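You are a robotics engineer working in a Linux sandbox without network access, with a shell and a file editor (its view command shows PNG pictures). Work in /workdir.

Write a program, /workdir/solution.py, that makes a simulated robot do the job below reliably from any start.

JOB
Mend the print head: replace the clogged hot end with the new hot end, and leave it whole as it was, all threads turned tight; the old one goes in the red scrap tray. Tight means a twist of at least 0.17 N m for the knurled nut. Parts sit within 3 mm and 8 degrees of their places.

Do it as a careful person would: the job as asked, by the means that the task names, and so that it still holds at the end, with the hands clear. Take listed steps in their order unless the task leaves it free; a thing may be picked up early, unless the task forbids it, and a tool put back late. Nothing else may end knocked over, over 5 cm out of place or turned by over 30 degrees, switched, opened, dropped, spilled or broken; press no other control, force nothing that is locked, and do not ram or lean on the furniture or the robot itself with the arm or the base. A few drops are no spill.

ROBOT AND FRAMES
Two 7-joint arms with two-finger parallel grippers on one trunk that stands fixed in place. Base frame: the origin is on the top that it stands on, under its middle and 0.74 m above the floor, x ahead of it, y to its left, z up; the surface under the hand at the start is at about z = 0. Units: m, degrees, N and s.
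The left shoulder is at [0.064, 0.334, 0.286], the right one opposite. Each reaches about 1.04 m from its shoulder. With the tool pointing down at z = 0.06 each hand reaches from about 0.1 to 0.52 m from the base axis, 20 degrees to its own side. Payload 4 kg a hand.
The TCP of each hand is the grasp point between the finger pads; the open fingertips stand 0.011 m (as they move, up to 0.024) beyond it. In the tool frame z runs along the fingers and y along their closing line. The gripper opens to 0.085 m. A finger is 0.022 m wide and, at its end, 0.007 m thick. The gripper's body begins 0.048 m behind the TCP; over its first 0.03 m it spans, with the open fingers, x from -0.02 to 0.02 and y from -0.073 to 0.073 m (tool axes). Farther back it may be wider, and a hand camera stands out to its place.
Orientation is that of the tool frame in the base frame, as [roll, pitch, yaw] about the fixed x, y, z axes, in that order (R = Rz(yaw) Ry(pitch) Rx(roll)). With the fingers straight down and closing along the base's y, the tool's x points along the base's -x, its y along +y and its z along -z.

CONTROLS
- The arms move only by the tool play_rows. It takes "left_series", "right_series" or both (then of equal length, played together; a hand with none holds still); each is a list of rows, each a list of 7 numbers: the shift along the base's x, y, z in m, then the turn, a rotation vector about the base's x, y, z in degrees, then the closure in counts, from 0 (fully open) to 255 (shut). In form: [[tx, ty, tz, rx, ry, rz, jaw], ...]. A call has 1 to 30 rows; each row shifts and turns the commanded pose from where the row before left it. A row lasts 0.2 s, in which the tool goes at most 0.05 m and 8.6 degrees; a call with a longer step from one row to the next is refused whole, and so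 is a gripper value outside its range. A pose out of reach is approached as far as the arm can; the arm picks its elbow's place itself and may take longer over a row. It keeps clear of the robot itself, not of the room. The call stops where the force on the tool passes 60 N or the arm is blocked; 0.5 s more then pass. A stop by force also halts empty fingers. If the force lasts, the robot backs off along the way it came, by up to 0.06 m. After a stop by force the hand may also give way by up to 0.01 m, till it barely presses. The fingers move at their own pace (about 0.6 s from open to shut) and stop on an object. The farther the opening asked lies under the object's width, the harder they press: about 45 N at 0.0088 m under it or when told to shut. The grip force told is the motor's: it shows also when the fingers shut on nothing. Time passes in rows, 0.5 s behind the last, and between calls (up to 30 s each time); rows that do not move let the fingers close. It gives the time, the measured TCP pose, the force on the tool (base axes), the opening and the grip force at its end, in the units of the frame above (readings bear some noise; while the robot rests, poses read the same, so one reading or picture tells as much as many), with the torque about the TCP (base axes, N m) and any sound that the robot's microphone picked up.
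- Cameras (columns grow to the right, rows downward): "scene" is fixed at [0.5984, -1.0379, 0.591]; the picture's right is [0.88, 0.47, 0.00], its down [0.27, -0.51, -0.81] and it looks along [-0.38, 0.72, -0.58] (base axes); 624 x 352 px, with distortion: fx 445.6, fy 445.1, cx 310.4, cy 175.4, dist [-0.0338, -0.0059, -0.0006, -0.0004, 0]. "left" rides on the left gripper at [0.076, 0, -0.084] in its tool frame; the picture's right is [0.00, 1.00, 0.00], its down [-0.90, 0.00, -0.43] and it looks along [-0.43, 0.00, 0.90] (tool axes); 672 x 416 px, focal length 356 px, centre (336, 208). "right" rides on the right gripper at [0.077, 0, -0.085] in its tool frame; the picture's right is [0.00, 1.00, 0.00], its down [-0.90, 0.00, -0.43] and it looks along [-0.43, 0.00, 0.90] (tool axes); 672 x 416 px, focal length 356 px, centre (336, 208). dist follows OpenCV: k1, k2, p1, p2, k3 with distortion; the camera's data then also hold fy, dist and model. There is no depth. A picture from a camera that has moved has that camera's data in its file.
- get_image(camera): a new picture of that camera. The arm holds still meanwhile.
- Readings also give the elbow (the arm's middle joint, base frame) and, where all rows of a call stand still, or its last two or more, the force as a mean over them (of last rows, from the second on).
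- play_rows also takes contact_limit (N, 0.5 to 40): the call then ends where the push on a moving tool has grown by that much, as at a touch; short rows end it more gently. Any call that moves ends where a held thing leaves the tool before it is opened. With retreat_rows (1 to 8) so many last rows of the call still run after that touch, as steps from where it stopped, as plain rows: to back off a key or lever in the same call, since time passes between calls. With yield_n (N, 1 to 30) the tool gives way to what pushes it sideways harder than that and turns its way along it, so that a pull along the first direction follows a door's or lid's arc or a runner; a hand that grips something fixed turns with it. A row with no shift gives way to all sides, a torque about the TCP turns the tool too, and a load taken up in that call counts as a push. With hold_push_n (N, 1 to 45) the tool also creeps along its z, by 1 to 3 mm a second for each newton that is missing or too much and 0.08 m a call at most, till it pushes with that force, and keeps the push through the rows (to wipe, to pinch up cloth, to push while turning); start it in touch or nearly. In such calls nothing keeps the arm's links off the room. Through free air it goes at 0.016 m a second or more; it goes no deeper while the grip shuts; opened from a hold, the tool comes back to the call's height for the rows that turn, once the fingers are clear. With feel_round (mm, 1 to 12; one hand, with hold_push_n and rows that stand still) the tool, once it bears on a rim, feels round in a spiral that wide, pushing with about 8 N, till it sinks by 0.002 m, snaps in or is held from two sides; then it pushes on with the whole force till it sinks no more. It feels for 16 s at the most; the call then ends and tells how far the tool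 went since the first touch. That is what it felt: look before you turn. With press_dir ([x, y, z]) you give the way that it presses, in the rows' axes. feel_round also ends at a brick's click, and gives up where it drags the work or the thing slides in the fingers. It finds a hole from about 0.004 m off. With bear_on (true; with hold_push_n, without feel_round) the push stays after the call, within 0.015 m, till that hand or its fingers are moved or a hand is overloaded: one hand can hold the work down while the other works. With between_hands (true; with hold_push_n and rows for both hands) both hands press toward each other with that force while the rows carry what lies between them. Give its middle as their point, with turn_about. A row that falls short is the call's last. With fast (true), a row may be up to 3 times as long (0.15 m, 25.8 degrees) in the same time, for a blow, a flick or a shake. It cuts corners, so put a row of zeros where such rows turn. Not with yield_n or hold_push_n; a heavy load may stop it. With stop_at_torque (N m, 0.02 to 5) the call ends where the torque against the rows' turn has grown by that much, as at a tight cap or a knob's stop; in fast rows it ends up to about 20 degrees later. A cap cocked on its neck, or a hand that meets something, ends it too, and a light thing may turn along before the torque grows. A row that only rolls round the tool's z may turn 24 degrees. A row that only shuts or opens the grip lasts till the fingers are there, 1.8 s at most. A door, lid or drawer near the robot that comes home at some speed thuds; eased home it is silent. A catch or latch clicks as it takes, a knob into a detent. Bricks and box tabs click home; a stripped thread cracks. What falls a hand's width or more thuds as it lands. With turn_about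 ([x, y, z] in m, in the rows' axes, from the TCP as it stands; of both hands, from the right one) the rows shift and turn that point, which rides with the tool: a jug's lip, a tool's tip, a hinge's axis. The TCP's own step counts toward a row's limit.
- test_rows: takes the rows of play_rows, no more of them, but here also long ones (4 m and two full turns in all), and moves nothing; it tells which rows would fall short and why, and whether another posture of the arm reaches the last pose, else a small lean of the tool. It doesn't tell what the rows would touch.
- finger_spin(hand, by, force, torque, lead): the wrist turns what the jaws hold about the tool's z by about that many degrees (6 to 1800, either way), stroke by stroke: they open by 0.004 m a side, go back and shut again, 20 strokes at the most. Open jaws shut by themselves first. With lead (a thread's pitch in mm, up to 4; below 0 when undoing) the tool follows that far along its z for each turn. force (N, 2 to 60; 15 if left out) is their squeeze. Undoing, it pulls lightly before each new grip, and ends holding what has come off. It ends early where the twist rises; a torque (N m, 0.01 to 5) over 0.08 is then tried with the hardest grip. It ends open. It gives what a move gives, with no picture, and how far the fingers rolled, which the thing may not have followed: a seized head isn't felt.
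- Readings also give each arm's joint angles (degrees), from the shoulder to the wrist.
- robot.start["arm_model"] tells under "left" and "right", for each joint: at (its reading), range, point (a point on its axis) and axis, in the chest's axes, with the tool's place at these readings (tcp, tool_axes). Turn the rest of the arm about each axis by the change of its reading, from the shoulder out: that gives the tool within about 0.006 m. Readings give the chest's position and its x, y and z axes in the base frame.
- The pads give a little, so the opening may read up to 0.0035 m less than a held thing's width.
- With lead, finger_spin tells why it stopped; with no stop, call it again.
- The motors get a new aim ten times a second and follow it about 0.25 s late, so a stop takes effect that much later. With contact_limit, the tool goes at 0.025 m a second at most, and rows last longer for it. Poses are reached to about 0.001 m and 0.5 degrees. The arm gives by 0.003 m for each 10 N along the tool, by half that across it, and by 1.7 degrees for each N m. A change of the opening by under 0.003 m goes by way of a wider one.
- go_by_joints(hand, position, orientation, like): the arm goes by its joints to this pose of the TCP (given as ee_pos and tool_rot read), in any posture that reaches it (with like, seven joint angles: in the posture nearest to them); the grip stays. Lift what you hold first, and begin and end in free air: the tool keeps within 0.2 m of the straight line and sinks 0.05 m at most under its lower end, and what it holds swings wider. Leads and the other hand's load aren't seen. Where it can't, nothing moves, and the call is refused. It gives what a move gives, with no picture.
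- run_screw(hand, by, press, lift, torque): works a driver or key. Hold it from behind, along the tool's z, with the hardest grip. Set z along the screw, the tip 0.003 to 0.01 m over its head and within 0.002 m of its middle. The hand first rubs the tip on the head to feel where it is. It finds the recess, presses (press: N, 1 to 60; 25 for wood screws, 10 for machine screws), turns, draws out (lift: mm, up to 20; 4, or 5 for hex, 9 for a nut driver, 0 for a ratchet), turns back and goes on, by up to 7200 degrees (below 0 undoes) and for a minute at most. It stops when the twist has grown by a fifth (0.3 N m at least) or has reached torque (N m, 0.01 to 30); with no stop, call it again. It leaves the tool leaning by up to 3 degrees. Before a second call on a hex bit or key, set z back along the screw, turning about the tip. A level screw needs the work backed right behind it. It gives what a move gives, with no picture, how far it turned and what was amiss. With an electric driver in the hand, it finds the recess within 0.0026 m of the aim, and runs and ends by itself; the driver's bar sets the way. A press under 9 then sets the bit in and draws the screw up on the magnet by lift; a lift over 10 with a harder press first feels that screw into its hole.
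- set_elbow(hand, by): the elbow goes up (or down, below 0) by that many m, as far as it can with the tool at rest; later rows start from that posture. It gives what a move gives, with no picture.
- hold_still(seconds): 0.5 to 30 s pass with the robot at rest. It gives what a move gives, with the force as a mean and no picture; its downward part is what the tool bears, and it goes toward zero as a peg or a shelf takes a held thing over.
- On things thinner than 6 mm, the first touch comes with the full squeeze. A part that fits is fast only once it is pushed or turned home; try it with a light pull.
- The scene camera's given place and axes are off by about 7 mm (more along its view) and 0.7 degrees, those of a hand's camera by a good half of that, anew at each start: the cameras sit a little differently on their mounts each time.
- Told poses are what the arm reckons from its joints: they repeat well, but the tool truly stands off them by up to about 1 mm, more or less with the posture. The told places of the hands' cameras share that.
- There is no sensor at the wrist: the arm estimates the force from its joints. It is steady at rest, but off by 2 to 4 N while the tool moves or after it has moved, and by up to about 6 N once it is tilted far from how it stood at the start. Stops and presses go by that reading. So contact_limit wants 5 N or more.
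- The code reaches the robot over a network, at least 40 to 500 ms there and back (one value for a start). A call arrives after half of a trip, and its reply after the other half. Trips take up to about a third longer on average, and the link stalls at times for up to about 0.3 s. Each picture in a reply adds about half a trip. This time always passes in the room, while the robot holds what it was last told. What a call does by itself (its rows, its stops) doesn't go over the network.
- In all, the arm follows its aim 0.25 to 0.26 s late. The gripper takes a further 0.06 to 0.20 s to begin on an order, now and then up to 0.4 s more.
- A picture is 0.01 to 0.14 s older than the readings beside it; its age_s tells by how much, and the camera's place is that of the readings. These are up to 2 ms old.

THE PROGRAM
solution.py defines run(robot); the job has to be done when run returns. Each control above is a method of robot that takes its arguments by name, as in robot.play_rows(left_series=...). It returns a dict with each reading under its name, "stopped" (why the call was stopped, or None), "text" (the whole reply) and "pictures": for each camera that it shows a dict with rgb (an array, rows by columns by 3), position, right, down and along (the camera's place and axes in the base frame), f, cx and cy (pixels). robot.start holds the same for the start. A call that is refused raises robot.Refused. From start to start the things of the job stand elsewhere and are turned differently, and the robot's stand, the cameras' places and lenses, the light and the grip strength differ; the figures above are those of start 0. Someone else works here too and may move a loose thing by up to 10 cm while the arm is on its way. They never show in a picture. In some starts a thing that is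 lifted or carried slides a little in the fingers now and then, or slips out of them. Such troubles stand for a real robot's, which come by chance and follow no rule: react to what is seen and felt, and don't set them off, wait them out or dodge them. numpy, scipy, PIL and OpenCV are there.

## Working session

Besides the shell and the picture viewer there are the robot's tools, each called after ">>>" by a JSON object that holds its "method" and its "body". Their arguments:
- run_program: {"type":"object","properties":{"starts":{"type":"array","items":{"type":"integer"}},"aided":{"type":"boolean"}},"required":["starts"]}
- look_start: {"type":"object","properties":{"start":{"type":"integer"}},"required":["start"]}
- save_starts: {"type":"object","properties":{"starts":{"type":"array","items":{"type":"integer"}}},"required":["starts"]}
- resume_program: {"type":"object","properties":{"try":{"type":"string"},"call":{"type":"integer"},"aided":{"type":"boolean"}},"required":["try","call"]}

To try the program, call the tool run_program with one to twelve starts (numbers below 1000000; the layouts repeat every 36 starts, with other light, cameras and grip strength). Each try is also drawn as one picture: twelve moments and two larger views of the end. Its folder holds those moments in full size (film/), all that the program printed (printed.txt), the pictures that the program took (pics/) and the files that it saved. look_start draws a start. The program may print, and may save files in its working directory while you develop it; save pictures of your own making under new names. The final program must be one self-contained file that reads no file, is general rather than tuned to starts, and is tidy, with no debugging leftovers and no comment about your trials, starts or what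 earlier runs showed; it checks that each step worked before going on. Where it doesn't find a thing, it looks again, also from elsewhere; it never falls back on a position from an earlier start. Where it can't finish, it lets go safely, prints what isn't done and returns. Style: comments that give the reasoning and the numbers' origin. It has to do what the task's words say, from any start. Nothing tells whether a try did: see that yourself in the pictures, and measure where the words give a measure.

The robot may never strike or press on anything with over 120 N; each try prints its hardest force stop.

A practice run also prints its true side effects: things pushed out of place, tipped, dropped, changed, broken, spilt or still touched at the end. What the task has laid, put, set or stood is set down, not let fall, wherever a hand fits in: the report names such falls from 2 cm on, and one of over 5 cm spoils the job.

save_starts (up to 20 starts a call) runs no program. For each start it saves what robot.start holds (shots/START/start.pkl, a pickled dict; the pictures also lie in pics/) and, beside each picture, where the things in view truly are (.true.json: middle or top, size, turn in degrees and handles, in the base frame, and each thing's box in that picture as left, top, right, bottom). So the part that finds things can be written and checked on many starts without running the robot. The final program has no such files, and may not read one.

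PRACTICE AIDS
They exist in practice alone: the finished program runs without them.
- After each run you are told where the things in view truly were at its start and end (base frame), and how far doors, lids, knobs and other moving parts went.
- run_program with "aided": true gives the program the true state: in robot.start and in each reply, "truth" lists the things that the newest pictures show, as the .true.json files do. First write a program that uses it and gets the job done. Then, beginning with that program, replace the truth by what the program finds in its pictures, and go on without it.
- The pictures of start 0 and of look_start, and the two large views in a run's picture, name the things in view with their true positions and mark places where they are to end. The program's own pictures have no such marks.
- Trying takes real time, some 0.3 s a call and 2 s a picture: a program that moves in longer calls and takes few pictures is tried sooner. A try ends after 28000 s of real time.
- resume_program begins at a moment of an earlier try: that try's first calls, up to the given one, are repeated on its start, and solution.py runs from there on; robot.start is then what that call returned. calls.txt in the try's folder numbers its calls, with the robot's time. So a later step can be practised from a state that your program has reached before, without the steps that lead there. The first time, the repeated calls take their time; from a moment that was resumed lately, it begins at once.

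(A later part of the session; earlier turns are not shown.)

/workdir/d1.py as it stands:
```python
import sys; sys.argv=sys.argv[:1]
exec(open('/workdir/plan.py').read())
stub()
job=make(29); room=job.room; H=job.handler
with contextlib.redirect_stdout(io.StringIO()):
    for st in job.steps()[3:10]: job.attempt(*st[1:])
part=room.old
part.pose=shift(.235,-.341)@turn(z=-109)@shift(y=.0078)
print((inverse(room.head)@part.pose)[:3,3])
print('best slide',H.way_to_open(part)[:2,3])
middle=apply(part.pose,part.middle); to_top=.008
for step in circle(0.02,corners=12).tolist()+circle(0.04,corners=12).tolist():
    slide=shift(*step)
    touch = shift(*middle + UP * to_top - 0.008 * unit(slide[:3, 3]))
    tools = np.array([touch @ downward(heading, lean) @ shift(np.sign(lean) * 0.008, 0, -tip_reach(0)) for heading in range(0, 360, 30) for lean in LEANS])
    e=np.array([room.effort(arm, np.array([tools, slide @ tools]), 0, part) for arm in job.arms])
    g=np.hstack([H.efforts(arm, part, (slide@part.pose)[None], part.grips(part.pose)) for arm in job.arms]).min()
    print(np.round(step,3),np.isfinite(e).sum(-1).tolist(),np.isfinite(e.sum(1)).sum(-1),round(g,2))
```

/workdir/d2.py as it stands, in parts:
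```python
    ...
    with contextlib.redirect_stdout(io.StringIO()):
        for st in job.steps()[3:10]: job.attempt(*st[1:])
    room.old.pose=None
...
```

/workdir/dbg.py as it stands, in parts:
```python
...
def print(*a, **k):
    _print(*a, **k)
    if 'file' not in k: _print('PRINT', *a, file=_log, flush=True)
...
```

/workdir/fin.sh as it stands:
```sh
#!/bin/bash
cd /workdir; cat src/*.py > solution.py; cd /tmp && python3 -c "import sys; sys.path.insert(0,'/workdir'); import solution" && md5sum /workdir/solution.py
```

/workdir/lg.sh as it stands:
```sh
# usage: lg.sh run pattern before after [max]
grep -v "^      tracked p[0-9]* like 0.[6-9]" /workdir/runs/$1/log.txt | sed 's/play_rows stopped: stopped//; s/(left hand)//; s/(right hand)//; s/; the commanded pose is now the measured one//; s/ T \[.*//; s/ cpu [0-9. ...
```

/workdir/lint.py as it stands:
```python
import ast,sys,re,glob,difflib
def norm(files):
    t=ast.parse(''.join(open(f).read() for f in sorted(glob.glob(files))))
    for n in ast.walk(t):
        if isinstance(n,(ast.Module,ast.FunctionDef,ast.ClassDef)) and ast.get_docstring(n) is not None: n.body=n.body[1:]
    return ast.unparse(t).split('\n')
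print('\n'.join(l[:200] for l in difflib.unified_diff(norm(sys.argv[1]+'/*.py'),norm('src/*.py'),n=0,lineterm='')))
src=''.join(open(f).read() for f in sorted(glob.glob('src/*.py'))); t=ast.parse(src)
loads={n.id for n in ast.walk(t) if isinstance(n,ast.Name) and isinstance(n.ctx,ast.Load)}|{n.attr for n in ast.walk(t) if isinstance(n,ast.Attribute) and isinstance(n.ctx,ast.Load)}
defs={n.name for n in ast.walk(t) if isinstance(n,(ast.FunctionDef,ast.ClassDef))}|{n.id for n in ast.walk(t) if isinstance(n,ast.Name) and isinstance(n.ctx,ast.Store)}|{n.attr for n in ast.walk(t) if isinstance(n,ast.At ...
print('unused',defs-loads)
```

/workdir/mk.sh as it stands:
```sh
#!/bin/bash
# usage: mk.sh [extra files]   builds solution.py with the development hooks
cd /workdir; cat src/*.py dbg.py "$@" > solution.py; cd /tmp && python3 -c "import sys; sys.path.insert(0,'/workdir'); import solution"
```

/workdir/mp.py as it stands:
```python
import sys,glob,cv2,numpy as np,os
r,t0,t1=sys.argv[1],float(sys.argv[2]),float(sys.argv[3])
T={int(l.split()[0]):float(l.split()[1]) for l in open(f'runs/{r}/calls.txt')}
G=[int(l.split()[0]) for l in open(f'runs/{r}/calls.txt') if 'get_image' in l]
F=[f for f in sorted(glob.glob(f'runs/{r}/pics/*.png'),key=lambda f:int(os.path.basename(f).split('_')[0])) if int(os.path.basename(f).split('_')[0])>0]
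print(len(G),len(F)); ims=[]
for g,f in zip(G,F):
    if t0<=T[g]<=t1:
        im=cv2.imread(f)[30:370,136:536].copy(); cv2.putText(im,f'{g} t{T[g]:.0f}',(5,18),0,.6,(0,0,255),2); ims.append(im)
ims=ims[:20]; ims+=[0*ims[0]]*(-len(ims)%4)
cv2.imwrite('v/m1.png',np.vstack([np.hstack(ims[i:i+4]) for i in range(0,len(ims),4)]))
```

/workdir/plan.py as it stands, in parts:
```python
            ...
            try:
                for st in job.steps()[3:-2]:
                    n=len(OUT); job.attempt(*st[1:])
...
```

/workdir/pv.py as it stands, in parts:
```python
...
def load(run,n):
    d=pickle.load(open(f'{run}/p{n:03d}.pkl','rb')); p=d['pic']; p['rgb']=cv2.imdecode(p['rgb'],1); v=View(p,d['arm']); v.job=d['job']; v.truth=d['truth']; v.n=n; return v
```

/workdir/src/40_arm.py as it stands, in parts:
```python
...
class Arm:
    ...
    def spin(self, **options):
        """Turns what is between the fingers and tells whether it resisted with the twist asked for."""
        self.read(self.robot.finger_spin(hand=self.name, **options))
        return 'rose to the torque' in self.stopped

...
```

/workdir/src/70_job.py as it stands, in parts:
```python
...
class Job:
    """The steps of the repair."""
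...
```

>>> {"method": "resume_program", "body": {"try": "039_start72029", "call": 404, "aided": true}}

```text
start 72029: the program ran to its end; ended at 2325 s after 471 calls; force stops 0; side effects: none; picture: runs/042_start72029/film.png
truly, at the start (base frame, m): hot end middle [0.377, -0.253, 0.008], turned 58.0 degrees; hot end clamp middle [0.262, -0.279, 0.047], turned -45.0 degrees; head fan middle [0.262, -0.279, 0.065], turned -45.0 degrees; fan guard middle [0.262, -0.279, 0.077], turned -45.0 degrees; knurled nut middle [0.29, -0.279, 0.089], turned -45.0 degrees; knurled nut middle [0.233, -0.279, 0.089], turned -45.0 degrees; clogged hot end middle [0.256, -0.284, 0.044], turned -45.0 degrees; red scrap tray top [0.347, -0.545, 0.004], turned -67.0 degrees; print head leaflet middle [0.522, -0.141, 0.133], turned -33.0 degrees; scrap tray middle [0.347, -0.545, 0.011], turned -67.0 degrees
truly, at the end (base frame, m): hot end middle [0.259, -0.282, 0.044], turned -45.0 degrees; hot end clamp middle [0.262, -0.28, 0.047], turned -45.0 degrees; head fan middle [0.261, -0.279, 0.065], turned -45.0 degrees; fan guard middle [0.262, -0.278, 0.077], turned -45.0 degrees; knurled nut middle [0.29, -0.279, 0.089], turned 153.0 degrees; knurled nut middle [0.233, -0.279, 0.089], turned -123.0 degrees; clogged hot end middle [0.348, -0.546, 0.012], turned -67.0 degrees; red scrap tray top [0.347, -0.545, 0.004], turned -67.0 degrees; print head leaflet middle [0.522, -0.141, 0.133], turned -33.0 degrees; scrap tray middle [0.347, -0.545, 0.011], turned -67.0 degrees
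Trouble: the clogged hot end lay where no hand could take it.
Trouble: the second nut is not where it was.
The print head is mended and the clogged hot end is in the scrap tray.
```

```bash
cd /workdir && ./lg.sh $(ls runs | tail -1) "STEP" 0 32
```

```text
STEP 11 scrap_old call 0 t 0
elbow left by 0.004 stray 19 usual -2 [ 0.2399 -0.2211  0.3402]
elbow after 9 [0.2393, -0.2215, 0.3399]
elbow left by 0.003 stray 8 usual 14 [ 0.2411 -0.3424  0.1114]
elbow after 7 [0.241, -0.3423, 0.1114]
elbow left by 0.002 stray 11 usual -0 [ 0.241  -0.3411  0.1121]
elbow after 11 [0.241, -0.3411, 0.1121]
examine p7 clogged hot end True 0.63 [235, -341, 8] y-108 t0 TRUE [235, -341, 8] y-109.0 t0
no grip clogged hot end [242.3, -343.5, 0.0] y-108.4 t0.0
elbow left by 0.001 stray 12 usual -2 [ 0.2406 -0.3422  0.1107]
elbow after 12 [0.2406, -0.3422, 0.1106]
check clogged hot end [242.4, -343.4, 0.0] y-108.5 t0.0 | seat [32.1, -59.3, -35.3] y-63.6 t0.0
DRAG clogged hot end [242.4, -343.4, 0.0] y-108.5 t0.0 left [242.8, -342.6, 41.7] y-120.0 t160.0 [-0.   -0.06]
shut #39 0.0 30.7
elbow left by 0.002 stray 12 usual -2 [ 0.2426 -0.3429  0.1172]
elbow after 12 [0.2426, -0.343, 0.1172]
#43 t1247 play_rows stopped in row 24 : touch [0.2428, -0.3433, 0.0423] w 0.0 F [0.3, -1.2, 1.5]
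lower short 8.6 off [ 0.  -0.7]
PRINT Trouble: the clogged hot end lay where no hand could take it.
elbow left by 0.005 stray 10 usual 9 [ 0.1997 -0.2328  0.3399]
elbow after -2 [0.1995, -0.2328, 0.3399]
elbow right by 0.005 stray -10 usual -0 [ 0.2757 -0.3868  0.1018]
elbow after -1 [0.2757, -0.3868, 0.1018]
examine p15 clogged hot end True 0.74 [235, -397, 8] y-108 t0 TRUE [235, -397, 8] y-108.0 t0
grip clogged hot end right [-20.02   0.31   0.03  -0.55  19.99   1.57] to [355.2, -543.6, 4.0] y-66.9 t0.0
check clogged hot end [242.4, -399.4, 0.0] y-108.4 t0.0 | seat [71.7, -99.0, -35.3] y-63.5 t0.0
shut #101 0.0221 37.8
lift clogged hot end w 0.0221 [6.32, -0.0, 32.42] lean 20.0 roll -0.0
hold clogged hot end [6.31, 0.01, 33.07] lean 19.9 roll 0.0 like 0.67
place [355.2, -543.6, 4.0] y-66.9 t0.0 120
hold clogged hot end [6.31, 0.0, 33.08] lean 20.1 roll 0.0 like 0.63
tray [346.8, -546.8, -0.0] y113.0 t0.0
#110 t1375 play_rows stopped in row 10 : touch [0.3601, -0.5415, 0.0364] w 0.0221 F [2.7, 0.5, -1.2]
```

```bash
cd /workdir && python3 mp.py 039_start72022 1330 1700 && python3 - <<'E'
import cv2
im=cv2.imread('/workdir/v/m1.png'); cv2.imwrite('/workdir/v/m1.png',cv2.resize(im,None,fx=.8,fy=.8,interpolation=cv2.INTER_AREA))
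E
grep -n "^TOUCH" src/*.py; sed -n 162,168p runs/038_start36015/calls.txt; python3 - <<'E'
import glob,json,os
d='/workdir/runs/038_start36015'
G=[int(l.split()[0]) for l in open(d+'/calls.txt') if 'get_image' in l]
F=[f for f in sorted(glob.glob(d+'/pics/*.json'),key=lambda f:int(os.path.basename(f).split('_')[0])) if int(os.path.basename(f).split('_')[0])>0]
print(json.load(open(F[G.index(162)])))
E
```

```text
141 141
src/40_arm.py:7:TOUCH = 6      # N; the force reading is off by up to 4 N on the move
162 626.7 s get_image
163 629.2 s play_rows
164 630.3 s play_rows
165 631.5 s play_rows
166 632.9 s play_rows
167 633.0 s test_rows
168 637.9 s play_rows
{'position': [0.0824, -0.1773, 0.1325], 'right': [-1.0, 0.0015, 0.0008], 'down': [0.0018, 0.9008, 0.4342], 'along': [-0.0001, 0.4342, -0.9008], 'f': 356.4, 'cx': 336.0, 'cy': 208.0, 'age_s': 0.123}
```

View /workdir/v/m1.png

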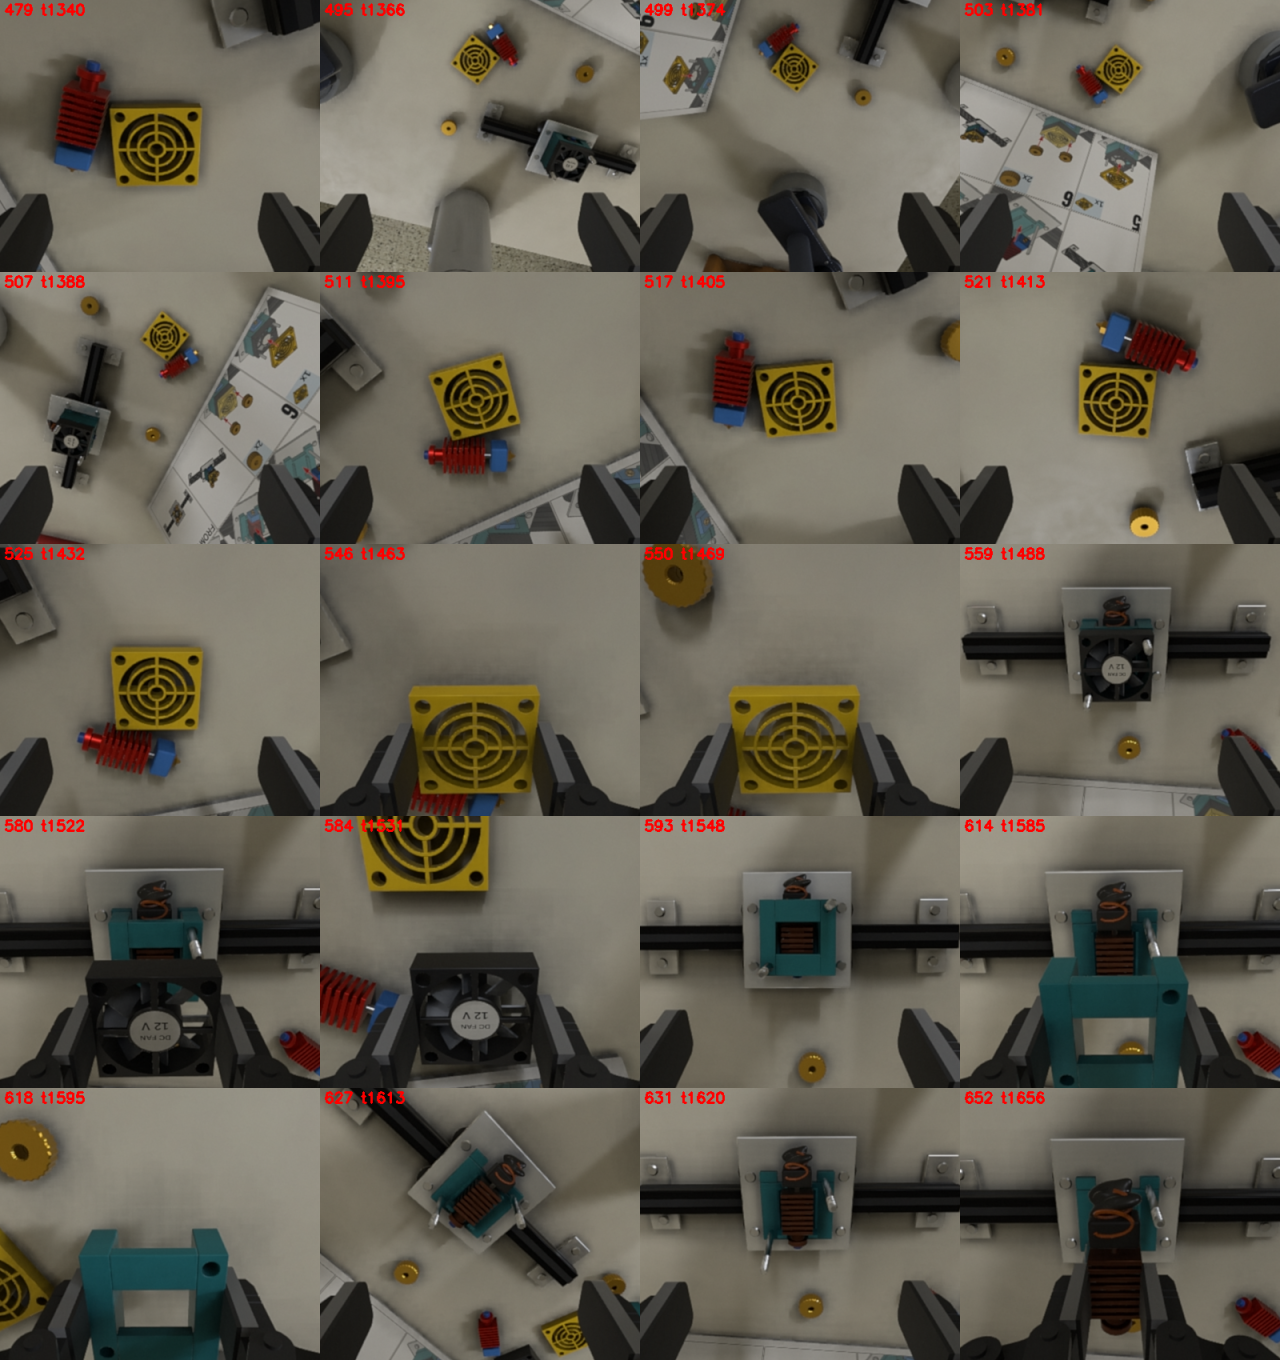

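```bash
cd /workdir && sed -i 's/job.steps()\[3:-2\]/job.steps()[4:-2]/' plan.py && sed -i 's/steps()\[3:10\]/steps()[4:11]/' d1.py d2.py && cat > xshort.py <<'E'
# development only: stops after the head is measured
_st1 = Job.steps
Job.steps = lambda s: _st1(s)[:4]
E
./mk.sh xshort.py && echo built; cat src/00_head.py; python3 lint.py src_bak7 | tail -15; awk 'length>120' src/*.py
```

```text
built
"""Mends the print head: the clogged hot end is replaced by the new one.

The head is a stack on two studs. From the top: two knurled nuts, the fan guard, the fan,
the clamp and the hot end. In the order of the leaflet that stands on the table, the program

1. finds the head, the scrap tray, the new hot end and bare table in the cameras' pictures,
2. unscrews the nuts and lays them, the guard, the fan and the clamp on the table,
3. sets the clogged hot end down in the tray and the new one in its seat,
4. stacks the parts again as they were, screws the nuts on and tightens them,
5. looks the result over and takes the hands clear.

There is no depth, so things are placed by fitting models of their edges to the pictures. The
parts have less play on the studs than a hand camera's told place has error, so the camera's
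mount is first measured on the finger pads, which are in each of its pictures.

A part is looked at before it is gripped, while it is held and once it is fitted, and it is
let go only when it is felt to stand. A step that finds something amiss raises Trouble and is
begun again from what is seen then: a part that has slid, fallen or been moved is searched
for, righted if need be, and gripped anew.

Lengths are in metres, except those that are multiplied by MM in the end. Angles are in degrees.
"""

-        costs = np.array([self.room.effort(arm, np.array([tools, slide @ tools]), 0, part).sum(axis=0) for arm in self.arms])
-        if np.isinf(costs.min()):
-            raise part.lost('is out of reach')
-        arm, tool = (self.arms[costs.min(axis=1).argmin()], tools[costs.min(axis=0).argmin()])
+        arm, tool, slide = self.plan_slide(part, middle + UP * to_top)
@@ -1350 +1354 @@
-        return [("measure the cameras' mounts", self.measure_mounts), ('find the things', self.survey), ('measure the head', self.measure_head), ('find ways for the hot ends', self.plan_ahead)] + [(f
+        return [("measure the cameras' mounts", self.measure_mounts), ('raise the hands', self.rise), ('find the things', self.survey), ('measure the head', self.measure_head), ('find ways for the ho
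@@ -1356,0 +1361,5 @@
+
+    def rise(self):
+        for arm in self.arms:
+            if arm.pose[2, 3] < 0.3:
+                arm.move(at_height(arm.pose, 0.3), 5 * MM, contact_limit=15)
unused {'run', '_', '__init__'}
```

>>> {"method": "run_program", "body": {"starts": [72030,36010,0], "aided": true}}

```text
start 72030: the program ran to its end; ended at 68 s after 40 calls; force stops 0; side effects: none; picture: runs/043_start72030/film.png
truly, at the start (base frame, m): hot end middle [0.446, -0.45, 0.008], turned 165.0 degrees; hot end clamp middle [0.262, -0.279, 0.047], turned -45.0 degrees; head fan middle [0.262, -0.279, 0.065], turned -45.0 degrees; fan guard middle [0.262, -0.279, 0.077], turned -45.0 degrees; knurled nut middle [0.29, -0.279, 0.089], turned -45.0 degrees; knurled nut middle [0.233, -0.279, 0.089], turned -45.0 degrees; clogged hot end middle [0.256, -0.284, 0.044], turned -45.0 degrees; red scrap tray top [0.238, -0.424, 0.004], turned -150.0 degrees; print head leaflet middle [0.361, -0.079, 0.133], turned -37.0 degrees; scrap tray middle [0.238, -0.424, 0.011], turned -150.0 degrees
truly, at the end (base frame, m): hot end middle [0.446, -0.45, 0.008], turned 165.0 degrees; hot end clamp middle [0.262, -0.279, 0.047], turned -45.0 degrees; head fan middle [0.262, -0.279, 0.065], turned -45.0 degrees; fan guard middle [0.262, -0.279, 0.077], turned -45.0 degrees; knurled nut middle [0.29, -0.279, 0.089], turned -45.0 degrees; knurled nut middle [0.233, -0.279, 0.089], turned -45.0 degrees; clogged hot end middle [0.256, -0.284, 0.044], turned -45.0 degrees; red scrap tray top [0.238, -0.424, 0.004], turned -150.0 degrees; print head leaflet middle [0.361, -0.079, 0.133], turned -37.0 degrees; scrap tray middle [0.238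, -0.424, 0.011], turned -150.0 degrees
The print head is mended and the clogged hot end is in the scrap tray.

start 36010: the program ran to its end; ended at 74 s after 38 calls; force stops 0; side effects: none; picture: runs/043_start36010/film.png
truly, at the start (base frame, m): hot end middle [0.267, -0.178, 0.008], turned 160.0 degrees; hot end clamp middle [0.262, -0.279, 0.047], turned -45.0 degrees; head fan middle [0.262, -0.279, 0.065], turned -45.0 degrees; fan guard middle [0.262, -0.279, 0.077], turned -45.0 degrees; knurled nut middle [0.29, -0.279, 0.089], turned -45.0 degrees; knurled nut middle [0.233, -0.279, 0.089], turned -45.0 degrees; clogged hot end middle [0.256, -0.284, 0.044], turned -45.0 degrees; red scrap tray top [0.392, -0.277, 0.004], turned -134.0 degrees; print head leaflet middle [0.529, -0.143, 0.133], turned -46.0 degrees; scrap tray middle [0.392, -0.277, 0.011], turned -134.0 degrees
truly, at the end (base frame, m): hot end middle [0.267, -0.178, 0.008], turned 160.0 degrees; hot end clamp middle [0.262, -0.279, 0.047], turned -45.0 degrees; head fan middle [0.262, -0.279, 0.065], turned -45.0 degrees; fan guard middle [0.262, -0.279, 0.077], turned -45.0 degrees; knurled nut middle [0.29, -0.279, 0.089], turned -45.0 degrees; knurled nut middle [0.233, -0.279, 0.089], turned -45.0 degrees; clogged hot end middle [0.256, -0.284, 0.044], turned -45.0 degrees; red scrap tray top [0.392, -0.277, 0.004], turned -134.0 degrees; print head leaflet middle [0.529, -0.143, 0.133], turned -46.0 degrees
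The print head is mended and the clogged hot end is in the scrap tray.

start 0: the program ran to its end; ended at 71 s after 38 calls; force stops 0; side effects: none; picture: runs/043_start0/film.png
truly, at the start (base frame, m): hot end middle [0.211, -0.404, 0.008], turned -124.0 degrees; hot end clamp middle [0.262, -0.279, 0.047], turned -45.0 degrees; head fan middle [0.262, -0.279, 0.065], turned -45.0 degrees; fan guard middle [0.262, -0.279, 0.077], turned -45.0 degrees; knurled nut middle [0.29, -0.279, 0.089], turned -45.0 degrees; knurled nut middle [0.233, -0.279, 0.089], turned -45.0 degrees; clogged hot end middle [0.256, -0.284, 0.044], turned -45.0 degrees; red scrap tray top [0.495, -0.512, 0.004], turned -45.0 degrees; print head leaflet middle [0.479, -0.128, 0.133], turned -38.0 degrees; scrap tray middle [0.495, -0.512, 0.011], turned -45.0 degrees
truly, at the end (base frame, m): hot end middle [0.211, -0.404, 0.008], turned -124.0 degrees; hot end clamp middle [0.262, -0.279, 0.047], turned -45.0 degrees; head fan middle [0.262, -0.279, 0.065], turned -45.0 degrees; fan guard middle [0.262, -0.279, 0.077], turned -45.0 degrees; knurled nut middle [0.29, -0.279, 0.089], turned -45.0 degrees; knurled nut middle [0.233, -0.279, 0.089], turned -45.0 degrees; clogged hot end middle [0.256, -0.284, 0.044], turned -45.0 degrees; red scrap tray top [0.495, -0.512, 0.004], turned -45.0 degrees; print head leaflet middle [0.479, -0.128, 0.133], turned -38.0 degrees
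The print head is mended and the clogged hot end is in the scrap tray.
```

```bash
cd /workdir && for d in runs/043_*; do sed -n 2,4p $d/log.txt | cut -c1-200; done; ./fin.sh
```

```text
STEP 1 rise call 0 t 0 cpu 2
STEP 2 survey call 1 t 2 cpu 2
      elbow right by 0.000 stray -7 usual 2 [ 0.1488 -0.6881  0.3465]
STEP 1 rise call 0 t 0 cpu 2
STEP 2 survey call 1 t 4 cpu 2
      elbow right by 0.000 stray 1 usual 2 [ 0.1444 -0.6973  0.3399]
STEP 1 rise call 0 t 0 cpu 1
STEP 2 survey call 1 t 3 cpu 1
      elbow right by -0.000 stray -4 usual 2 [ 0.1527 -0.6894  0.3404]
071bcf6623dbaa067964f6de8ee73bcc  /workdir/solution.py
```

>>> {"method": "run_program", "body": {"starts": [500003,511117,523451,537779,548202,559040,566666,571234,589991,593210,604404,618181]}}

```text
start 500003: the program ran to its end; ended at 1958 s after 727 calls; force stops 0; side effects: none; picture: runs/044_start500003/film.png
truly, at the start (base frame, m): hot end middle [0.341, -0.491, 0.008], turned -77.0 degrees; hot end clamp middle [0.262, -0.279, 0.047], turned -45.0 degrees; head fan middle [0.262, -0.279, 0.065], turned -45.0 degrees; fan guard middle [0.262, -0.279, 0.077], turned -45.0 degrees; knurled nut middle [0.29, -0.279, 0.089], turned -45.0 degrees; knurled nut middle [0.233, -0.279, 0.089], turned -45.0 degrees; clogged hot end middle [0.256, -0.284, 0.044], turned -45.0 degrees; red scrap tray top [0.448, -0.404, 0.004], turned 146.0 degrees; print head leaflet middle [0.488, -0.147, 0.133], turned -51.0 degrees; scrap tray middle [0.448, -0.404, 0.011], turned 146.0 degrees
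truly, at the end (base frame, m): hot end middle [0.259, -0.282, 0.044], turned -45.0 degrees; hot end clamp middle [0.261, -0.279, 0.047], turned -45.0 degrees; head fan middle [0.262, -0.278, 0.065], turned -45.0 degrees; fan guard middle [0.262, -0.278, 0.077], turned -45.0 degrees; knurled nut middle [0.29, -0.279, 0.089], turned -143.0 degrees; knurled nut middle [0.233, -0.279, 0.089], turned -121.0 degrees; clogged hot end middle [0.45, -0.403, 0.012], turned 130.0 degrees; red scrap tray top [0.448, -0.404, 0.004], turned 146.0 degrees; print head leaflet middle [0.488, -0.147, 0.133], turned -51.0 degrees
Trouble: the clamp is not where it was.
The print head is mended and the clogged hot end is in the scrap tray.

start 511117: the program ran to its end; ended at 1696 s after 670 calls; force stops 0; side effects: none; picture: runs/044_start511117/film.png
truly, at the start (base frame, m): hot end middle [0.444, -0.388, 0.008], turned 115.0 degrees; hot end clamp middle [0.262, -0.279, 0.047], turned -45.0 degrees; head fan middle [0.262, -0.279, 0.065], turned -45.0 degrees; fan guard middle [0.262, -0.279, 0.077], turned -45.0 degrees; knurled nut middle [0.29, -0.279, 0.089], turned -45.0 degrees; knurled nut middle [0.233, -0.279, 0.089], turned -45.0 degrees; clogged hot end middle [0.256, -0.284, 0.044], turned -45.0 degrees; red scrap tray top [0.407, -0.556, 0.004], turned 42.0 degrees; print head leaflet middle [0.443, -0.066, 0.133], turned -62.0 degrees; scrap tray middle [0.407, -0.556, 0.011], turned 42.0 degrees
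truly, at the end (base frame, m): hot end middle [0.259, -0.281, 0.044], turned -45.0 degrees; hot end clamp middle [0.262, -0.278, 0.047], turned -45.0 degrees; head fan middle [0.262, -0.278, 0.065], turned -45.0 degrees; fan guard middle [0.262, -0.279, 0.077], turned -45.0 degrees; knurled nut middle [0.29, -0.279, 0.089], turned 35.0 degrees; knurled nut middle [0.233, -0.279, 0.089], turned -121.0 degrees; clogged hot end middle [0.41, -0.554, 0.012], turned -123.0 degrees; red scrap tray top [0.407, -0.556, 0.004], turned 42.0 degrees; print head leaflet middle [0.443, -0.066, 0.133], turned -62.0 degrees
Trouble: the new hot end was missed by the fingers.
The print head is mended and the clogged hot end is in the scrap tray.

start 523451: the program ran to its end; ended at 1625 s after 603 calls; force stops 0; side effects: none; picture: runs/044_start523451/film.png
truly, at the start (base frame, m): hot end middle [0.361, -0.243, 0.008], turned 57.0 degrees; hot end clamp middle [0.262, -0.279, 0.047], turned -45.0 degrees; head fan middle [0.262, -0.279, 0.065], turned -45.0 degrees; fan guard middle [0.262, -0.279, 0.077], turned -45.0 degrees; knurled nut middle [0.29, -0.279, 0.089], turned -45.0 degrees; knurled nut middle [0.233, -0.279, 0.089], turned -45.0 degrees; clogged hot end middle [0.256, -0.284, 0.044], turned -45.0 degrees; red scrap tray top [0.495, -0.512, 0.004], turned -45.0 degrees; print head leaflet middle [0.372, -0.013, 0.133], turned -34.0 degrees; scrap tray middle [0.495, -0.512, 0.011], turned -45.0 degrees
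truly, at the end (base frame, m): hot end middle [0.259, -0.282, 0.044], turned -45.0 degrees; hot end clamp middle [0.262, -0.279, 0.047], turned -45.0 degrees; head fan middle [0.261, -0.279, 0.065], turned -45.0 degrees; fan guard middle [0.262, -0.278, 0.077], turned -45.0 degrees; knurled nut middle [0.29, -0.279, 0.089], turned 36.0 degrees; knurled nut middle [0.233, -0.279, 0.089], turned -123.0 degrees; clogged hot end middle [0.497, -0.512, 0.012], turned -46.0 degrees; red scrap tray top [0.495, -0.512, 0.004], turned -45.0 degrees; print head leaflet middle [0.372, -0.013, 0.133], turned -34.0 degrees
The print head is mended and the clogged hot end is in the scrap tray.

start 537779: the program ran to its end; ended at 1717 s after 596 calls; force stops 0; side effects: none; picture: runs/044_start537779/film.png
truly, at the start (base frame, m): hot end middle [0.361, -0.243, 0.008], turned 57.0 degrees; hot end clamp middle [0.262, -0.279, 0.047], turned -45.0 degrees; head fan middle [0.262, -0.279, 0.065], turned -45.0 degrees; fan guard middle [0.262, -0.279, 0.077], turned -45.0 degrees; knurled nut middle [0.29, -0.279, 0.089], turned -45.0 degrees; knurled nut middle [0.233, -0.279, 0.089], turned -45.0 degrees; clogged hot end middle [0.256, -0.284, 0.044], turned -45.0 degrees; red scrap tray top [0.495, -0.512, 0.004], turned -45.0 degrees; print head leaflet middle [0.372, -0.013, 0.133], turned -34.0 degrees; scrap tray middle [0.495, -0.512, 0.011], turned -45.0 degrees
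truly, at the end (base frame, m): hot end middle [0.259, -0.281, 0.044], turned -45.0 degrees; hot end clamp middle [0.262, -0.279, 0.047], turned -45.0 degrees; head fan middle [0.261, -0.279, 0.065], turned -45.0 degrees; fan guard middle [0.261, -0.279, 0.077], turned -45.0 degrees; knurled nut middle [0.29, -0.279, 0.089], turned -143.0 degrees; knurled nut middle [0.233, -0.279, 0.089], turned -119.0 degrees; clogged hot end middle [0.498, -0.511, 0.012], turned -45.0 degrees; red scrap tray top [0.495, -0.512, 0.004], turned -45.0 degrees; print head leaflet middle [0.372, -0.013, 0.133], turned -34.0 degrees
The print head is mended and the clogged hot end is in the scrap tray.

start 548202: the program ran to its end; ended at 1608 s after 615 calls; force stops 0; side effects: none; picture: runs/044_start548202/film.png
truly, at the start (base frame, m): hot end middle [0.446, -0.45, 0.008], turned 165.0 degrees; hot end clamp middle [0.262, -0.279, 0.047], turned -45.0 degrees; head fan middle [0.262, -0.279, 0.065], turned -45.0 degrees; fan guard middle [0.262, -0.279, 0.077], turned -45.0 degrees; knurled nut middle [0.29, -0.279, 0.089], turned -45.0 degrees; knurled nut middle [0.233, -0.279, 0.089], turned -45.0 degrees; clogged hot end middle [0.256, -0.284, 0.044], turned -45.0 degrees; print head leaflet middle [0.361, -0.079, 0.133], turned -37.0 degrees; scrap tray middle [0.238, -0.424, 0.011], turned -150.0 degrees
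truly, at the end (base frame, m): hot end middle [0.259, -0.282, 0.044], turned -45.0 degrees; hot end clamp middle [0.262, -0.279, 0.047], turned -45.0 degrees; head fan middle [0.262, -0.279, 0.065], turned -45.0 degrees; fan guard middle [0.261, -0.279, 0.077], turned -45.0 degrees; knurled nut middle [0.29, -0.279, 0.089], turned -135.0 degrees; knurled nut middle [0.233, -0.279, 0.089], turned -124.0 degrees; clogged hot end middle [0.238, -0.426, 0.012], turned 15.0 degrees; red scrap tray top [0.238, -0.424, 0.004], turned -150.0 degrees; print head leaflet middle [0.361, -0.079, 0.133], turned -37.0 degrees; scrap tray middle [0.238, -0.424, 0.011], turned -150.0 degrees
The print head is mended and the clogged hot end is in the scrap tray.

start 559040: the program ran to its end; ended at 1598 s after 597 calls; force stops 0; side effects: none; picture: runs/044_start559040/film.png
truly, at the start (base frame, m): hot end middle [0.167, -0.419, 0.008], turned -28.0 degrees; hot end clamp middle [0.262, -0.279, 0.047], turned -45.0 degrees; head fan middle [0.262, -0.279, 0.065], turned -45.0 degrees; fan guard middle [0.262, -0.279, 0.077], turned -45.0 degrees; knurled nut middle [0.29, -0.279, 0.089], turned -45.0 degrees; knurled nut middle [0.233, -0.279, 0.089], turned -45.0 degrees; clogged hot end middle [0.256, -0.284, 0.044], turned -45.0 degrees; red scrap tray top [0.386, -0.539, 0.004], turned 57.0 degrees; print head leaflet middle [0.487, -0.15, 0.133], turned -46.0 degrees; scrap tray middle [0.386, -0.539, 0.011], turned 57.0 degrees
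truly, at the end (base frame, m): hot end middle [0.259, -0.282, 0.044], turned -45.0 degrees; hot end clamp middle [0.261, -0.279, 0.047], turned -45.0 degrees; head fan middle [0.261, -0.278, 0.065], turned -45.0 degrees; fan guard middle [0.262, -0.279, 0.077], turned -45.0 degrees; knurled nut middle [0.29, -0.279, 0.089], turned -143.0 degrees; knurled nut middle [0.233, -0.279, 0.089], turned -122.0 degrees; clogged hot end middle [0.387, -0.542, 0.012], turned 42.0 degrees; red scrap tray top [0.386, -0.539, 0.004], turned 57.0 degrees; print head leaflet middle [0.487, -0.15, 0.133], turned -46.0 degrees
The print head is mended and the clogged hot end is in the scrap tray.

start 566666: the program ran to its end; ended at 1717 s after 696 calls; force stops 0; side effects: none; picture: runs/044_start566666/film.png
truly, at the start (base frame, m): hot end middle [0.238, -0.46, 0.008], turned -26.0 degrees; hot end clamp middle [0.262, -0.279, 0.047], turned -45.0 degrees; head fan middle [0.262, -0.279, 0.065], turned -45.0 degrees; fan guard middle [0.262, -0.279, 0.077], turned -45.0 degrees; knurled nut middle [0.29, -0.279, 0.089], turned -45.0 degrees; knurled nut middle [0.233, -0.279, 0.089], turned -45.0 degrees; clogged hot end middle [0.256, -0.284, 0.044], turned -45.0 degrees; red scrap tray top [0.476, -0.483, 0.004], turned 149.0 degrees; print head leaflet middle [0.382, -0.09, 0.133], turned -51.0 degrees; scrap tray middle [0.476, -0.483, 0.011], turned 149.0 degrees
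truly, at the end (base frame, m): hot end middle [0.259, -0.282, 0.044], turned -45.0 degrees; hot end clamp middle [0.261, -0.279, 0.047], turned -45.0 degrees; head fan middle [0.262, -0.279, 0.065], turned -45.0 degrees; fan guard middle [0.262, -0.279, 0.077], turned -45.0 degrees; knurled nut middle [0.29, -0.279, 0.089], turned 34.0 degrees; knurled nut middle [0.233, -0.279, 0.089], turned -126.0 degrees; clogged hot end middle [0.476, -0.483, 0.012], turned -16.0 degrees; red scrap tray top [0.476, -0.483, 0.004], turned 149.0 degrees; print head leaflet middle [0.382, -0.09, 0.133], turned -51.0 degrees
Trouble: the fan guard is not where it was.
The print head is mended and the clogged hot end is in the scrap tray.

start 571234: the program ran to its end; ended at 1843 s after 661 calls; force stops 0; side effects: none; picture: runs/044_start571234/film.png
truly, at the start (base frame, m): hot end clamp middle [0.262, -0.279, 0.047], turned -45.0 degrees; head fan middle [0.262, -0.279, 0.065], turned -45.0 degrees; fan guard middle [0.262, -0.279, 0.077], turned -45.0 degrees; knurled nut middle [0.29, -0.279, 0.089], turned -45.0 degrees; knurled nut middle [0.233, -0.279, 0.089], turned -45.0 degrees; clogged hot end middle [0.256, -0.284, 0.044], turned -45.0 degrees; red scrap tray top [0.495, -0.512, 0.004], turned -45.0 degrees; print head leaflet middle [0.415, -0.05, 0.133], turned -51.0 degrees; scrap tray middle [0.495, -0.512, 0.011], turned -45.0 degrees
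truly, at the end (base frame, m): hot end middle [0.259, -0.282, 0.044], turned -45.0 degrees; hot end clamp middle [0.262, -0.279, 0.047], turned -45.0 degrees; head fan middle [0.261, -0.279, 0.065], turned -45.0 degrees; fan guard middle [0.262, -0.28, 0.077], turned -45.0 degrees; knurled nut middle [0.29, -0.279, 0.089], turned 25.0 degrees; knurled nut middle [0.233, -0.279, 0.089], turned -119.0 degrees; clogged hot end middle [0.497, -0.514, 0.012], turned -31.0 degrees; red scrap tray top [0.495, -0.512, 0.004], turned -45.0 degrees; print head leaflet middle [0.415, -0.05, 0.133], turned -51.0 degrees
Trouble: the clogged hot end slipped out of the left hand.
The print head is mended and the clogged hot end is in the scrap tray.

start 589991: the program ran to its end; ended at 1534 s after 564 calls; force stops 0; side effects: none; picture: runs/044_start589991/film.png
truly, at the start (base frame, m): hot end middle [0.281, -0.185, 0.008], turned 171.0 degrees; hot end clamp middle [0.262, -0.279, 0.047], turned -45.0 degrees; head fan middle [0.262, -0.279, 0.065], turned -45.0 degrees; fan guard middle [0.262, -0.279, 0.077], turned -45.0 degrees; knurled nut middle [0.29, -0.279, 0.089], turned -45.0 degrees; knurled nut middle [0.233, -0.279, 0.089], turned -45.0 degrees; clogged hot end middle [0.256, -0.284, 0.044], turned -45.0 degrees; red scrap tray top [0.45, -0.461, 0.004], turned 26.0 degrees; scrap tray middle [0.45, -0.461, 0.011], turned 26.0 degrees; print head leaflet middle [0.342, -0.03, 0.133], turned -44.0 degrees
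truly, at the end (base frame, m): hot end middle [0.259, -0.282, 0.044], turned -45.0 degrees; hot end clamp middle [0.262, -0.28, 0.047], turned -45.0 degrees; head fan middle [0.261, -0.279, 0.065], turned -45.0 degrees; fan guard middle [0.262, -0.279, 0.077], turned -45.0 degrees; knurled nut middle [0.29, -0.279, 0.089], turned -143.0 degrees; knurled nut middle [0.233, -0.279, 0.089], turned -126.0 degrees; clogged hot end middle [0.451, -0.464, 0.012], turned 26.0 degrees; red scrap tray top [0.45, -0.461, 0.004], turned 26.0 degrees; print head leaflet middle [0.342, -0.03, 0.133], turned -44.0 degrees
The print head is mended and the clogged hot end is in the scrap tray.

start 593210: the program ran to its end; ended at 1797 s after 635 calls; force stops 0; side effects: none; picture: runs/044_start593210/film.png
truly, at the start (base frame, m): hot end middle [0.433, -0.424, 0.008], turned 162.0 degrees; hot end clamp middle [0.262, -0.279, 0.047], turned -45.0 degrees; head fan middle [0.262, -0.279, 0.065], turned -45.0 degrees; fan guard middle [0.262, -0.279, 0.077], turned -45.0 degrees; knurled nut middle [0.29, -0.279, 0.089], turned -45.0 degrees; knurled nut middle [0.233, -0.279, 0.089], turned -45.0 degrees; clogged hot end middle [0.256, -0.284, 0.044], turned -45.0 degrees; red scrap tray top [0.277, -0.47, 0.004], turned 125.0 degrees; print head leaflet middle [0.369, -0.065, 0.133], turned -52.0 degrees; scrap tray middle [0.277, -0.47, 0.011], turned 125.0 degrees
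truly, at the end (base frame, m): hot end middle [0.259, -0.282, 0.044], turned -45.0 degrees; hot end clamp middle [0.262, -0.279, 0.047], turned -45.0 degrees; head fan middle [0.261, -0.279, 0.065], turned -45.0 degrees; fan guard middle [0.262, -0.279, 0.077], turned -45.0 degrees; knurled nut middle [0.29, -0.279, 0.089], turned 30.0 degrees; knurled nut middle [0.233, -0.279, 0.089], turned -125.0 degrees; clogged hot end middle [0.278, -0.47, 0.012], turned -55.0 degrees; red scrap tray top [0.277, -0.47, 0.004], turned 125.0 degrees; print head leaflet middle [0.369, -0.065, 0.133], turned -52.0 degrees; scrap tray middle [0.277, -0.47, 0.011], turned 125.0 degrees
The print head is mended and the clogged hot end is in the scrap tray.

start 604404: the program ran to its end; ended at 1855 s after 682 calls; force stops 0; side effects: none; picture: runs/044_start604404/film.png
truly, at the start (base frame, m): hot end middle [0.211, -0.404, 0.008], turned -124.0 degrees; hot end clamp middle [0.262, -0.279, 0.047], turned -45.0 degrees; head fan middle [0.262, -0.279, 0.065], turned -45.0 degrees; fan guard middle [0.262, -0.279, 0.077], turned -45.0 degrees; knurled nut middle [0.29, -0.279, 0.089], turned -45.0 degrees; knurled nut middle [0.233, -0.279, 0.089], turned -45.0 degrees; clogged hot end middle [0.256, -0.284, 0.044], turned -45.0 degrees; red scrap tray top [0.495, -0.512, 0.004], turned -45.0 degrees; print head leaflet middle [0.479, -0.128, 0.133], turned -38.0 degrees; scrap tray middle [0.495, -0.512, 0.011], turned -45.0 degrees
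truly, at the end (base frame, m): hot end middle [0.259, -0.282, 0.044], turned -45.0 degrees; hot end clamp middle [0.262, -0.279, 0.047], turned -45.0 degrees; head fan middle [0.262, -0.279, 0.065], turned -45.0 degrees; fan guard middle [0.262, -0.279, 0.077], turned -45.0 degrees; knurled nut middle [0.29, -0.279, 0.089], turned -144.0 degrees; knurled nut middle [0.233, -0.279, 0.089], turned -118.0 degrees; clogged hot end middle [0.497, -0.514, 0.012], turned -30.0 degrees; red scrap tray top [0.495, -0.512, 0.004], turned -45.0 degrees; print head leaflet middle [0.479, -0.128, 0.133], turned -38.0 degrees
Trouble: the clogged hot end slipped out of the right hand.
The print head is mended and the clogged hot end is in the scrap tray.

start 618181: the program ran to its end; ended at 1865 s after 671 calls; force stops 0; side effects: none; picture: runs/044_start618181/film.png
truly, at the start (base frame, m): hot end middle [0.444, -0.388, 0.008], turned 115.0 degrees; hot end clamp middle [0.262, -0.279, 0.047], turned -45.0 degrees; head fan middle [0.262, -0.279, 0.065], turned -45.0 degrees; fan guard middle [0.262, -0.279, 0.077], turned -45.0 degrees; knurled nut middle [0.29, -0.279, 0.089], turned -45.0 degrees; knurled nut middle [0.233, -0.279, 0.089], turned -45.0 degrees; clogged hot end middle [0.256, -0.284, 0.044], turned -45.0 degrees; red scrap tray top [0.407, -0.556, 0.004], turned 42.0 degrees; print head leaflet middle [0.443, -0.066, 0.133], turned -62.0 degrees; scrap tray middle [0.407, -0.556, 0.011], turned 42.0 degrees
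truly, at the end (base frame, m): hot end middle [0.259, -0.282, 0.044], turned -45.0 degrees; hot end clamp middle [0.261, -0.279, 0.047], turned -45.0 degrees; head fan middle [0.261, -0.279, 0.065], turned -45.0 degrees; fan guard middle [0.262, -0.279, 0.077], turned -45.0 degrees; knurled nut middle [0.29, -0.279, 0.089], turned 164.0 degrees; knurled nut middle [0.233, -0.279, 0.089], turned 125.0 degrees; clogged hot end middle [0.411, -0.559, 0.012], turned -123.0 degrees; red scrap tray top [0.407, -0.556, 0.004], turned 42.0 degrees; print head leaflet middle [0.443, -0.066, 0.133], turned -62.0 degrees
Trouble: the clamp did not go in.
Trouble: the first nut is not tight yet.
The print head is mended and the clogged hot end is in the scrap tray.
```

```bash
cd /workdir && cp solution.py final_044.py && cp -r src src_bak8 && grep -B1 finger_spin runs/044_start618181/calls.txt | tr '\n' ';' | sed 's/ finger_spin/ SPIN/g'; echo; sed -n '/    def spin/,/^$/p' src/40_arm.py; cat > probe.py <<'E'
import numpy as np
def run(robot):
    r = robot.start
    def rows(step, n, jaw): return robot.play_rows(left_series=[[*step, jaw]] * n)
    def yaws():
        t = robot.get_image(camera='scene')['truth']
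        return [(x['centre'][0], x['centre'][2], x['yaw']) for x in t if 'nut' in x['name']]
    def probe():
        rows([0] * 6, 1, 255); r = robot.hold_still(seconds=1); t0 = r['left_wrist_torque'][2]
        print('at', r['left_ee_pos'], 'w', r['left_grip_width'], 'F', r['left_grip_force'], 'j7', r['left_joint angles'][6], 'T0', t0, yaws())
        for k in range(8):
            rows([0, 0, 0, 0, 0, -.5], 2, 255); r = robot.hold_still(seconds=.5)
            print('  turned', k + 1, 'T', r['left_wrist_torque'][2], yaws())
        rows([0] * 6, 1, 150); r = robot.hold_still(seconds=1); print('  open T', r['left_wrist_torque'][2]); return r
    r = probe()
    dx = .0566 if r['left_ee_pos'][0] < .26 else -.0566
    rows([0, 0, .005, 0, 0, 0], 6, 150); rows([dx / 8, 0, 0, 0, 0, 0], 8, 150); robot.play_rows(left_series=[[0, 0, -.003, 0, 0, 0, 150]] * 10, contact_limit=8)
    probe(); rows([0, 0, .01, 0, 0, 0], 6, 150)
E
```

```text
52 92.5 s hold_still;53 169.7 s SPIN;54 238.7 s SPIN;55 289.6 s SPIN;--;83 332.2 s hold_still;84 407.9 s SPIN;85 477.7 s SPIN;86 528.5 s SPIN;--;528 1211.7 s play_rows;529 1272.3 s SPIN;530 1342.6 s SPIN;--;576 1412.3 s play_rows;577 1472.2 s SPIN;578 1542.6 s SPIN;579 1608.8 s SPIN;--;603 1643.5 s hold_still;604 1666.0 s SPIN;605 1690.0 s SPIN;606 1702.8 s SPIN;607 1716.5 s SPIN;608 1730.4 s SPIN;--;621 1751.6 s hold_still;622 1763.0 s SPIN;623 1774.4 s SPIN;--;642 1798.0 s hold_still;643 1809.8 s SPIN;644 1821.3 s SPIN;
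    def spin(self, **options):
        """Turns what is between the fingers and tells whether it resisted with the twist asked for."""
        self.read(self.robot.finger_spin(hand=self.name, **options))
        return 'rose to the torque' in self.stopped
```

```bash
cd /workdir && cp probe.py solution.py
```

```text
(no output)
```

>>> {"method": "resume_program", "body": {"try": "044_start618181", "call": 644, "aided": true}}

```text
start 618181: the program ran to its end; ended at 1895 s after 62 calls; force stops 0; side effects: none; picture: runs/045_start618181/film.png
truly, at the start (base frame, m): hot end middle [0.444, -0.388, 0.008], turned 115.0 degrees; hot end clamp middle [0.262, -0.279, 0.047], turned -45.0 degrees; head fan middle [0.262, -0.279, 0.065], turned -45.0 degrees; fan guard middle [0.262, -0.279, 0.077], turned -45.0 degrees; knurled nut middle [0.29, -0.279, 0.089], turned -45.0 degrees; knurled nut middle [0.233, -0.279, 0.089], turned -45.0 degrees; clogged hot end middle [0.256, -0.284, 0.044], turned -45.0 degrees; red scrap tray top [0.407, -0.556, 0.004], turned 42.0 degrees; print head leaflet middle [0.443, -0.066, 0.133], turned -62.0 degrees; scrap tray middle [0.407, -0.556, 0.011], turned 42.0 degrees
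truly, at the end (base frame, m): hot end middle [0.259, -0.282, 0.044], turned -45.0 degrees; hot end clamp middle [0.261, -0.279, 0.047], turned -45.0 degrees; head fan middle [0.261, -0.279, 0.065], turned -45.0 degrees; fan guard middle [0.262, -0.279, 0.077], turned -45.0 degrees; knurled nut middle [0.29, -0.279, 0.089], turned 161.0 degrees; knurled nut middle [0.233, -0.279, 0.089], turned 125.0 degrees; clogged hot end middle [0.411, -0.559, 0.012], turned -123.0 degrees; red scrap tray top [0.407, -0.556, 0.004], turned 42.0 degrees; print head leaflet middle [0.443, -0.066, 0.133], turned -62.0 degrees; scrap tray middle [0.407, -0.556, 0.011], turned 42.0 degrees
at [0.2901, -0.2792, 0.1089] w 0.0224 F 44.5 j7 -70.5 T0 0.34 [(0.233, 0.089, 125.0)]
  turned 1 T 0.5 [(0.233, 0.089, 125.0)]
  turned 2 T 0.33 [(0.233, 0.089, 125.0)]
  turned 3 T 0.38 [(0.233, 0.089, 125.0)]
  turned 4 T 0.35 [(0.233, 0.089, 125.0)]
  turned 5 T 0.61 [(0.233, 0.089, 125.0)]
  turned 6 T 0.31 [(0.233, 0.089, 125.0)]
  turned 7 T 0.39 [(0.233, 0.089, 125.0)]
  turned 8 T 0.57 [(0.233, 0.089, 125.0)]
  open T -0.01
at [0.2337, -0.2794, 0.1086] w 0.0237 F 44.6 j7 -67.7 T0 0.09 [(0.29, 0.089, 161.0)]
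  turned 1 T 0.3 [(0.29, 0.089, 161.0)]
  turned 2 T 0.43 [(0.29, 0.089, 161.0)]
  turned 3 T 0.26 [(0.29, 0.089, 161.0)]
  turned 4 T 0.15 [(0.29, 0.089, 161.0)]
  turned 5 T 0.12 [(0.29, 0.089, 161.0)]
  turned 6 T 0.17 [(0.29, 0.089, 161.0)]
  turned 7 T 0.37 [(0.29, 0.089, 161.0)]
  turned 8 T 0.18 [(0.29, 0.089, 161.0)]
  open T -0.09
```

```bash
cd /workdir && cp final_044.py solution.py && md5sum solution.py
```

```text
071bcf6623dbaa067964f6de8ee73bcc  solution.py
```

```bash
cd /workdir && cat src/*.py | md5sum && md5sum solution.py && grep -n -i -E "\bstarts?\b.*#|#.*\bstarts?\b|trial|debug|truth|pickle|open\(|earlier run|TODO" solution.py | cut -c1-170; grep -n -E "^(import|from) |print\(" solution.py | cut -c1-140; python3 - <<'E'
import glob,cv2,numpy as np,os
ims=[]
for d in sorted(glob.glob('/workdir/runs/044_start*')):
    F=sorted(glob.glob(d+'/pics/*.png'),key=lambda f:int(os.path.basename(f).split('_')[0]))
    im=np.hstack([cv2.imread(f)[70:330,206:466] for f in (F[-3],F[-1])]); cv2.putText(im,d[-6:],(5,18),0,.6,(0,0,255),2); ims.append(im)
cv2.imwrite('/workdir/v/end044.png',np.vstack([np.hstack(ims[i:i+3]) for i in range(0,12,3)]))
E
```

```text
071bcf6623dbaa067964f6de8ee73bcc  -
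071bcf6623dbaa067964f6de8ee73bcc  solution.py
723:UPPER_ARM, FOREARM, WRIST_TO_TCP = 0.4208, 0.3143, 0.3095    # from robot.start['arm_model']
1716:    def ways_to_open(self, part):
1735:        for slide, behind in itertools.product(self.ways_to_open(part), (0.008, 0, -0.007)):
2043:        # A new grip from the table is a fresh start.
24:import contextlib
25:import functools
26:import itertools
28:import cv2
29:import numpy as np
30:from scipy import ndimage
31:from scipy.spatial import ConvexHull
32:from scipy.spatial.transform import Rotation
2109:                print(f'Trouble: {trouble}.')
2127:        print('The print head is mended and the clogged hot end is in the scrap tray.')
2129:        print(f'Given up: {error}. Not done: {"; ".join(step[0] for step in steps)}.')
2133:        print('Not done: take the hands clear.')
```

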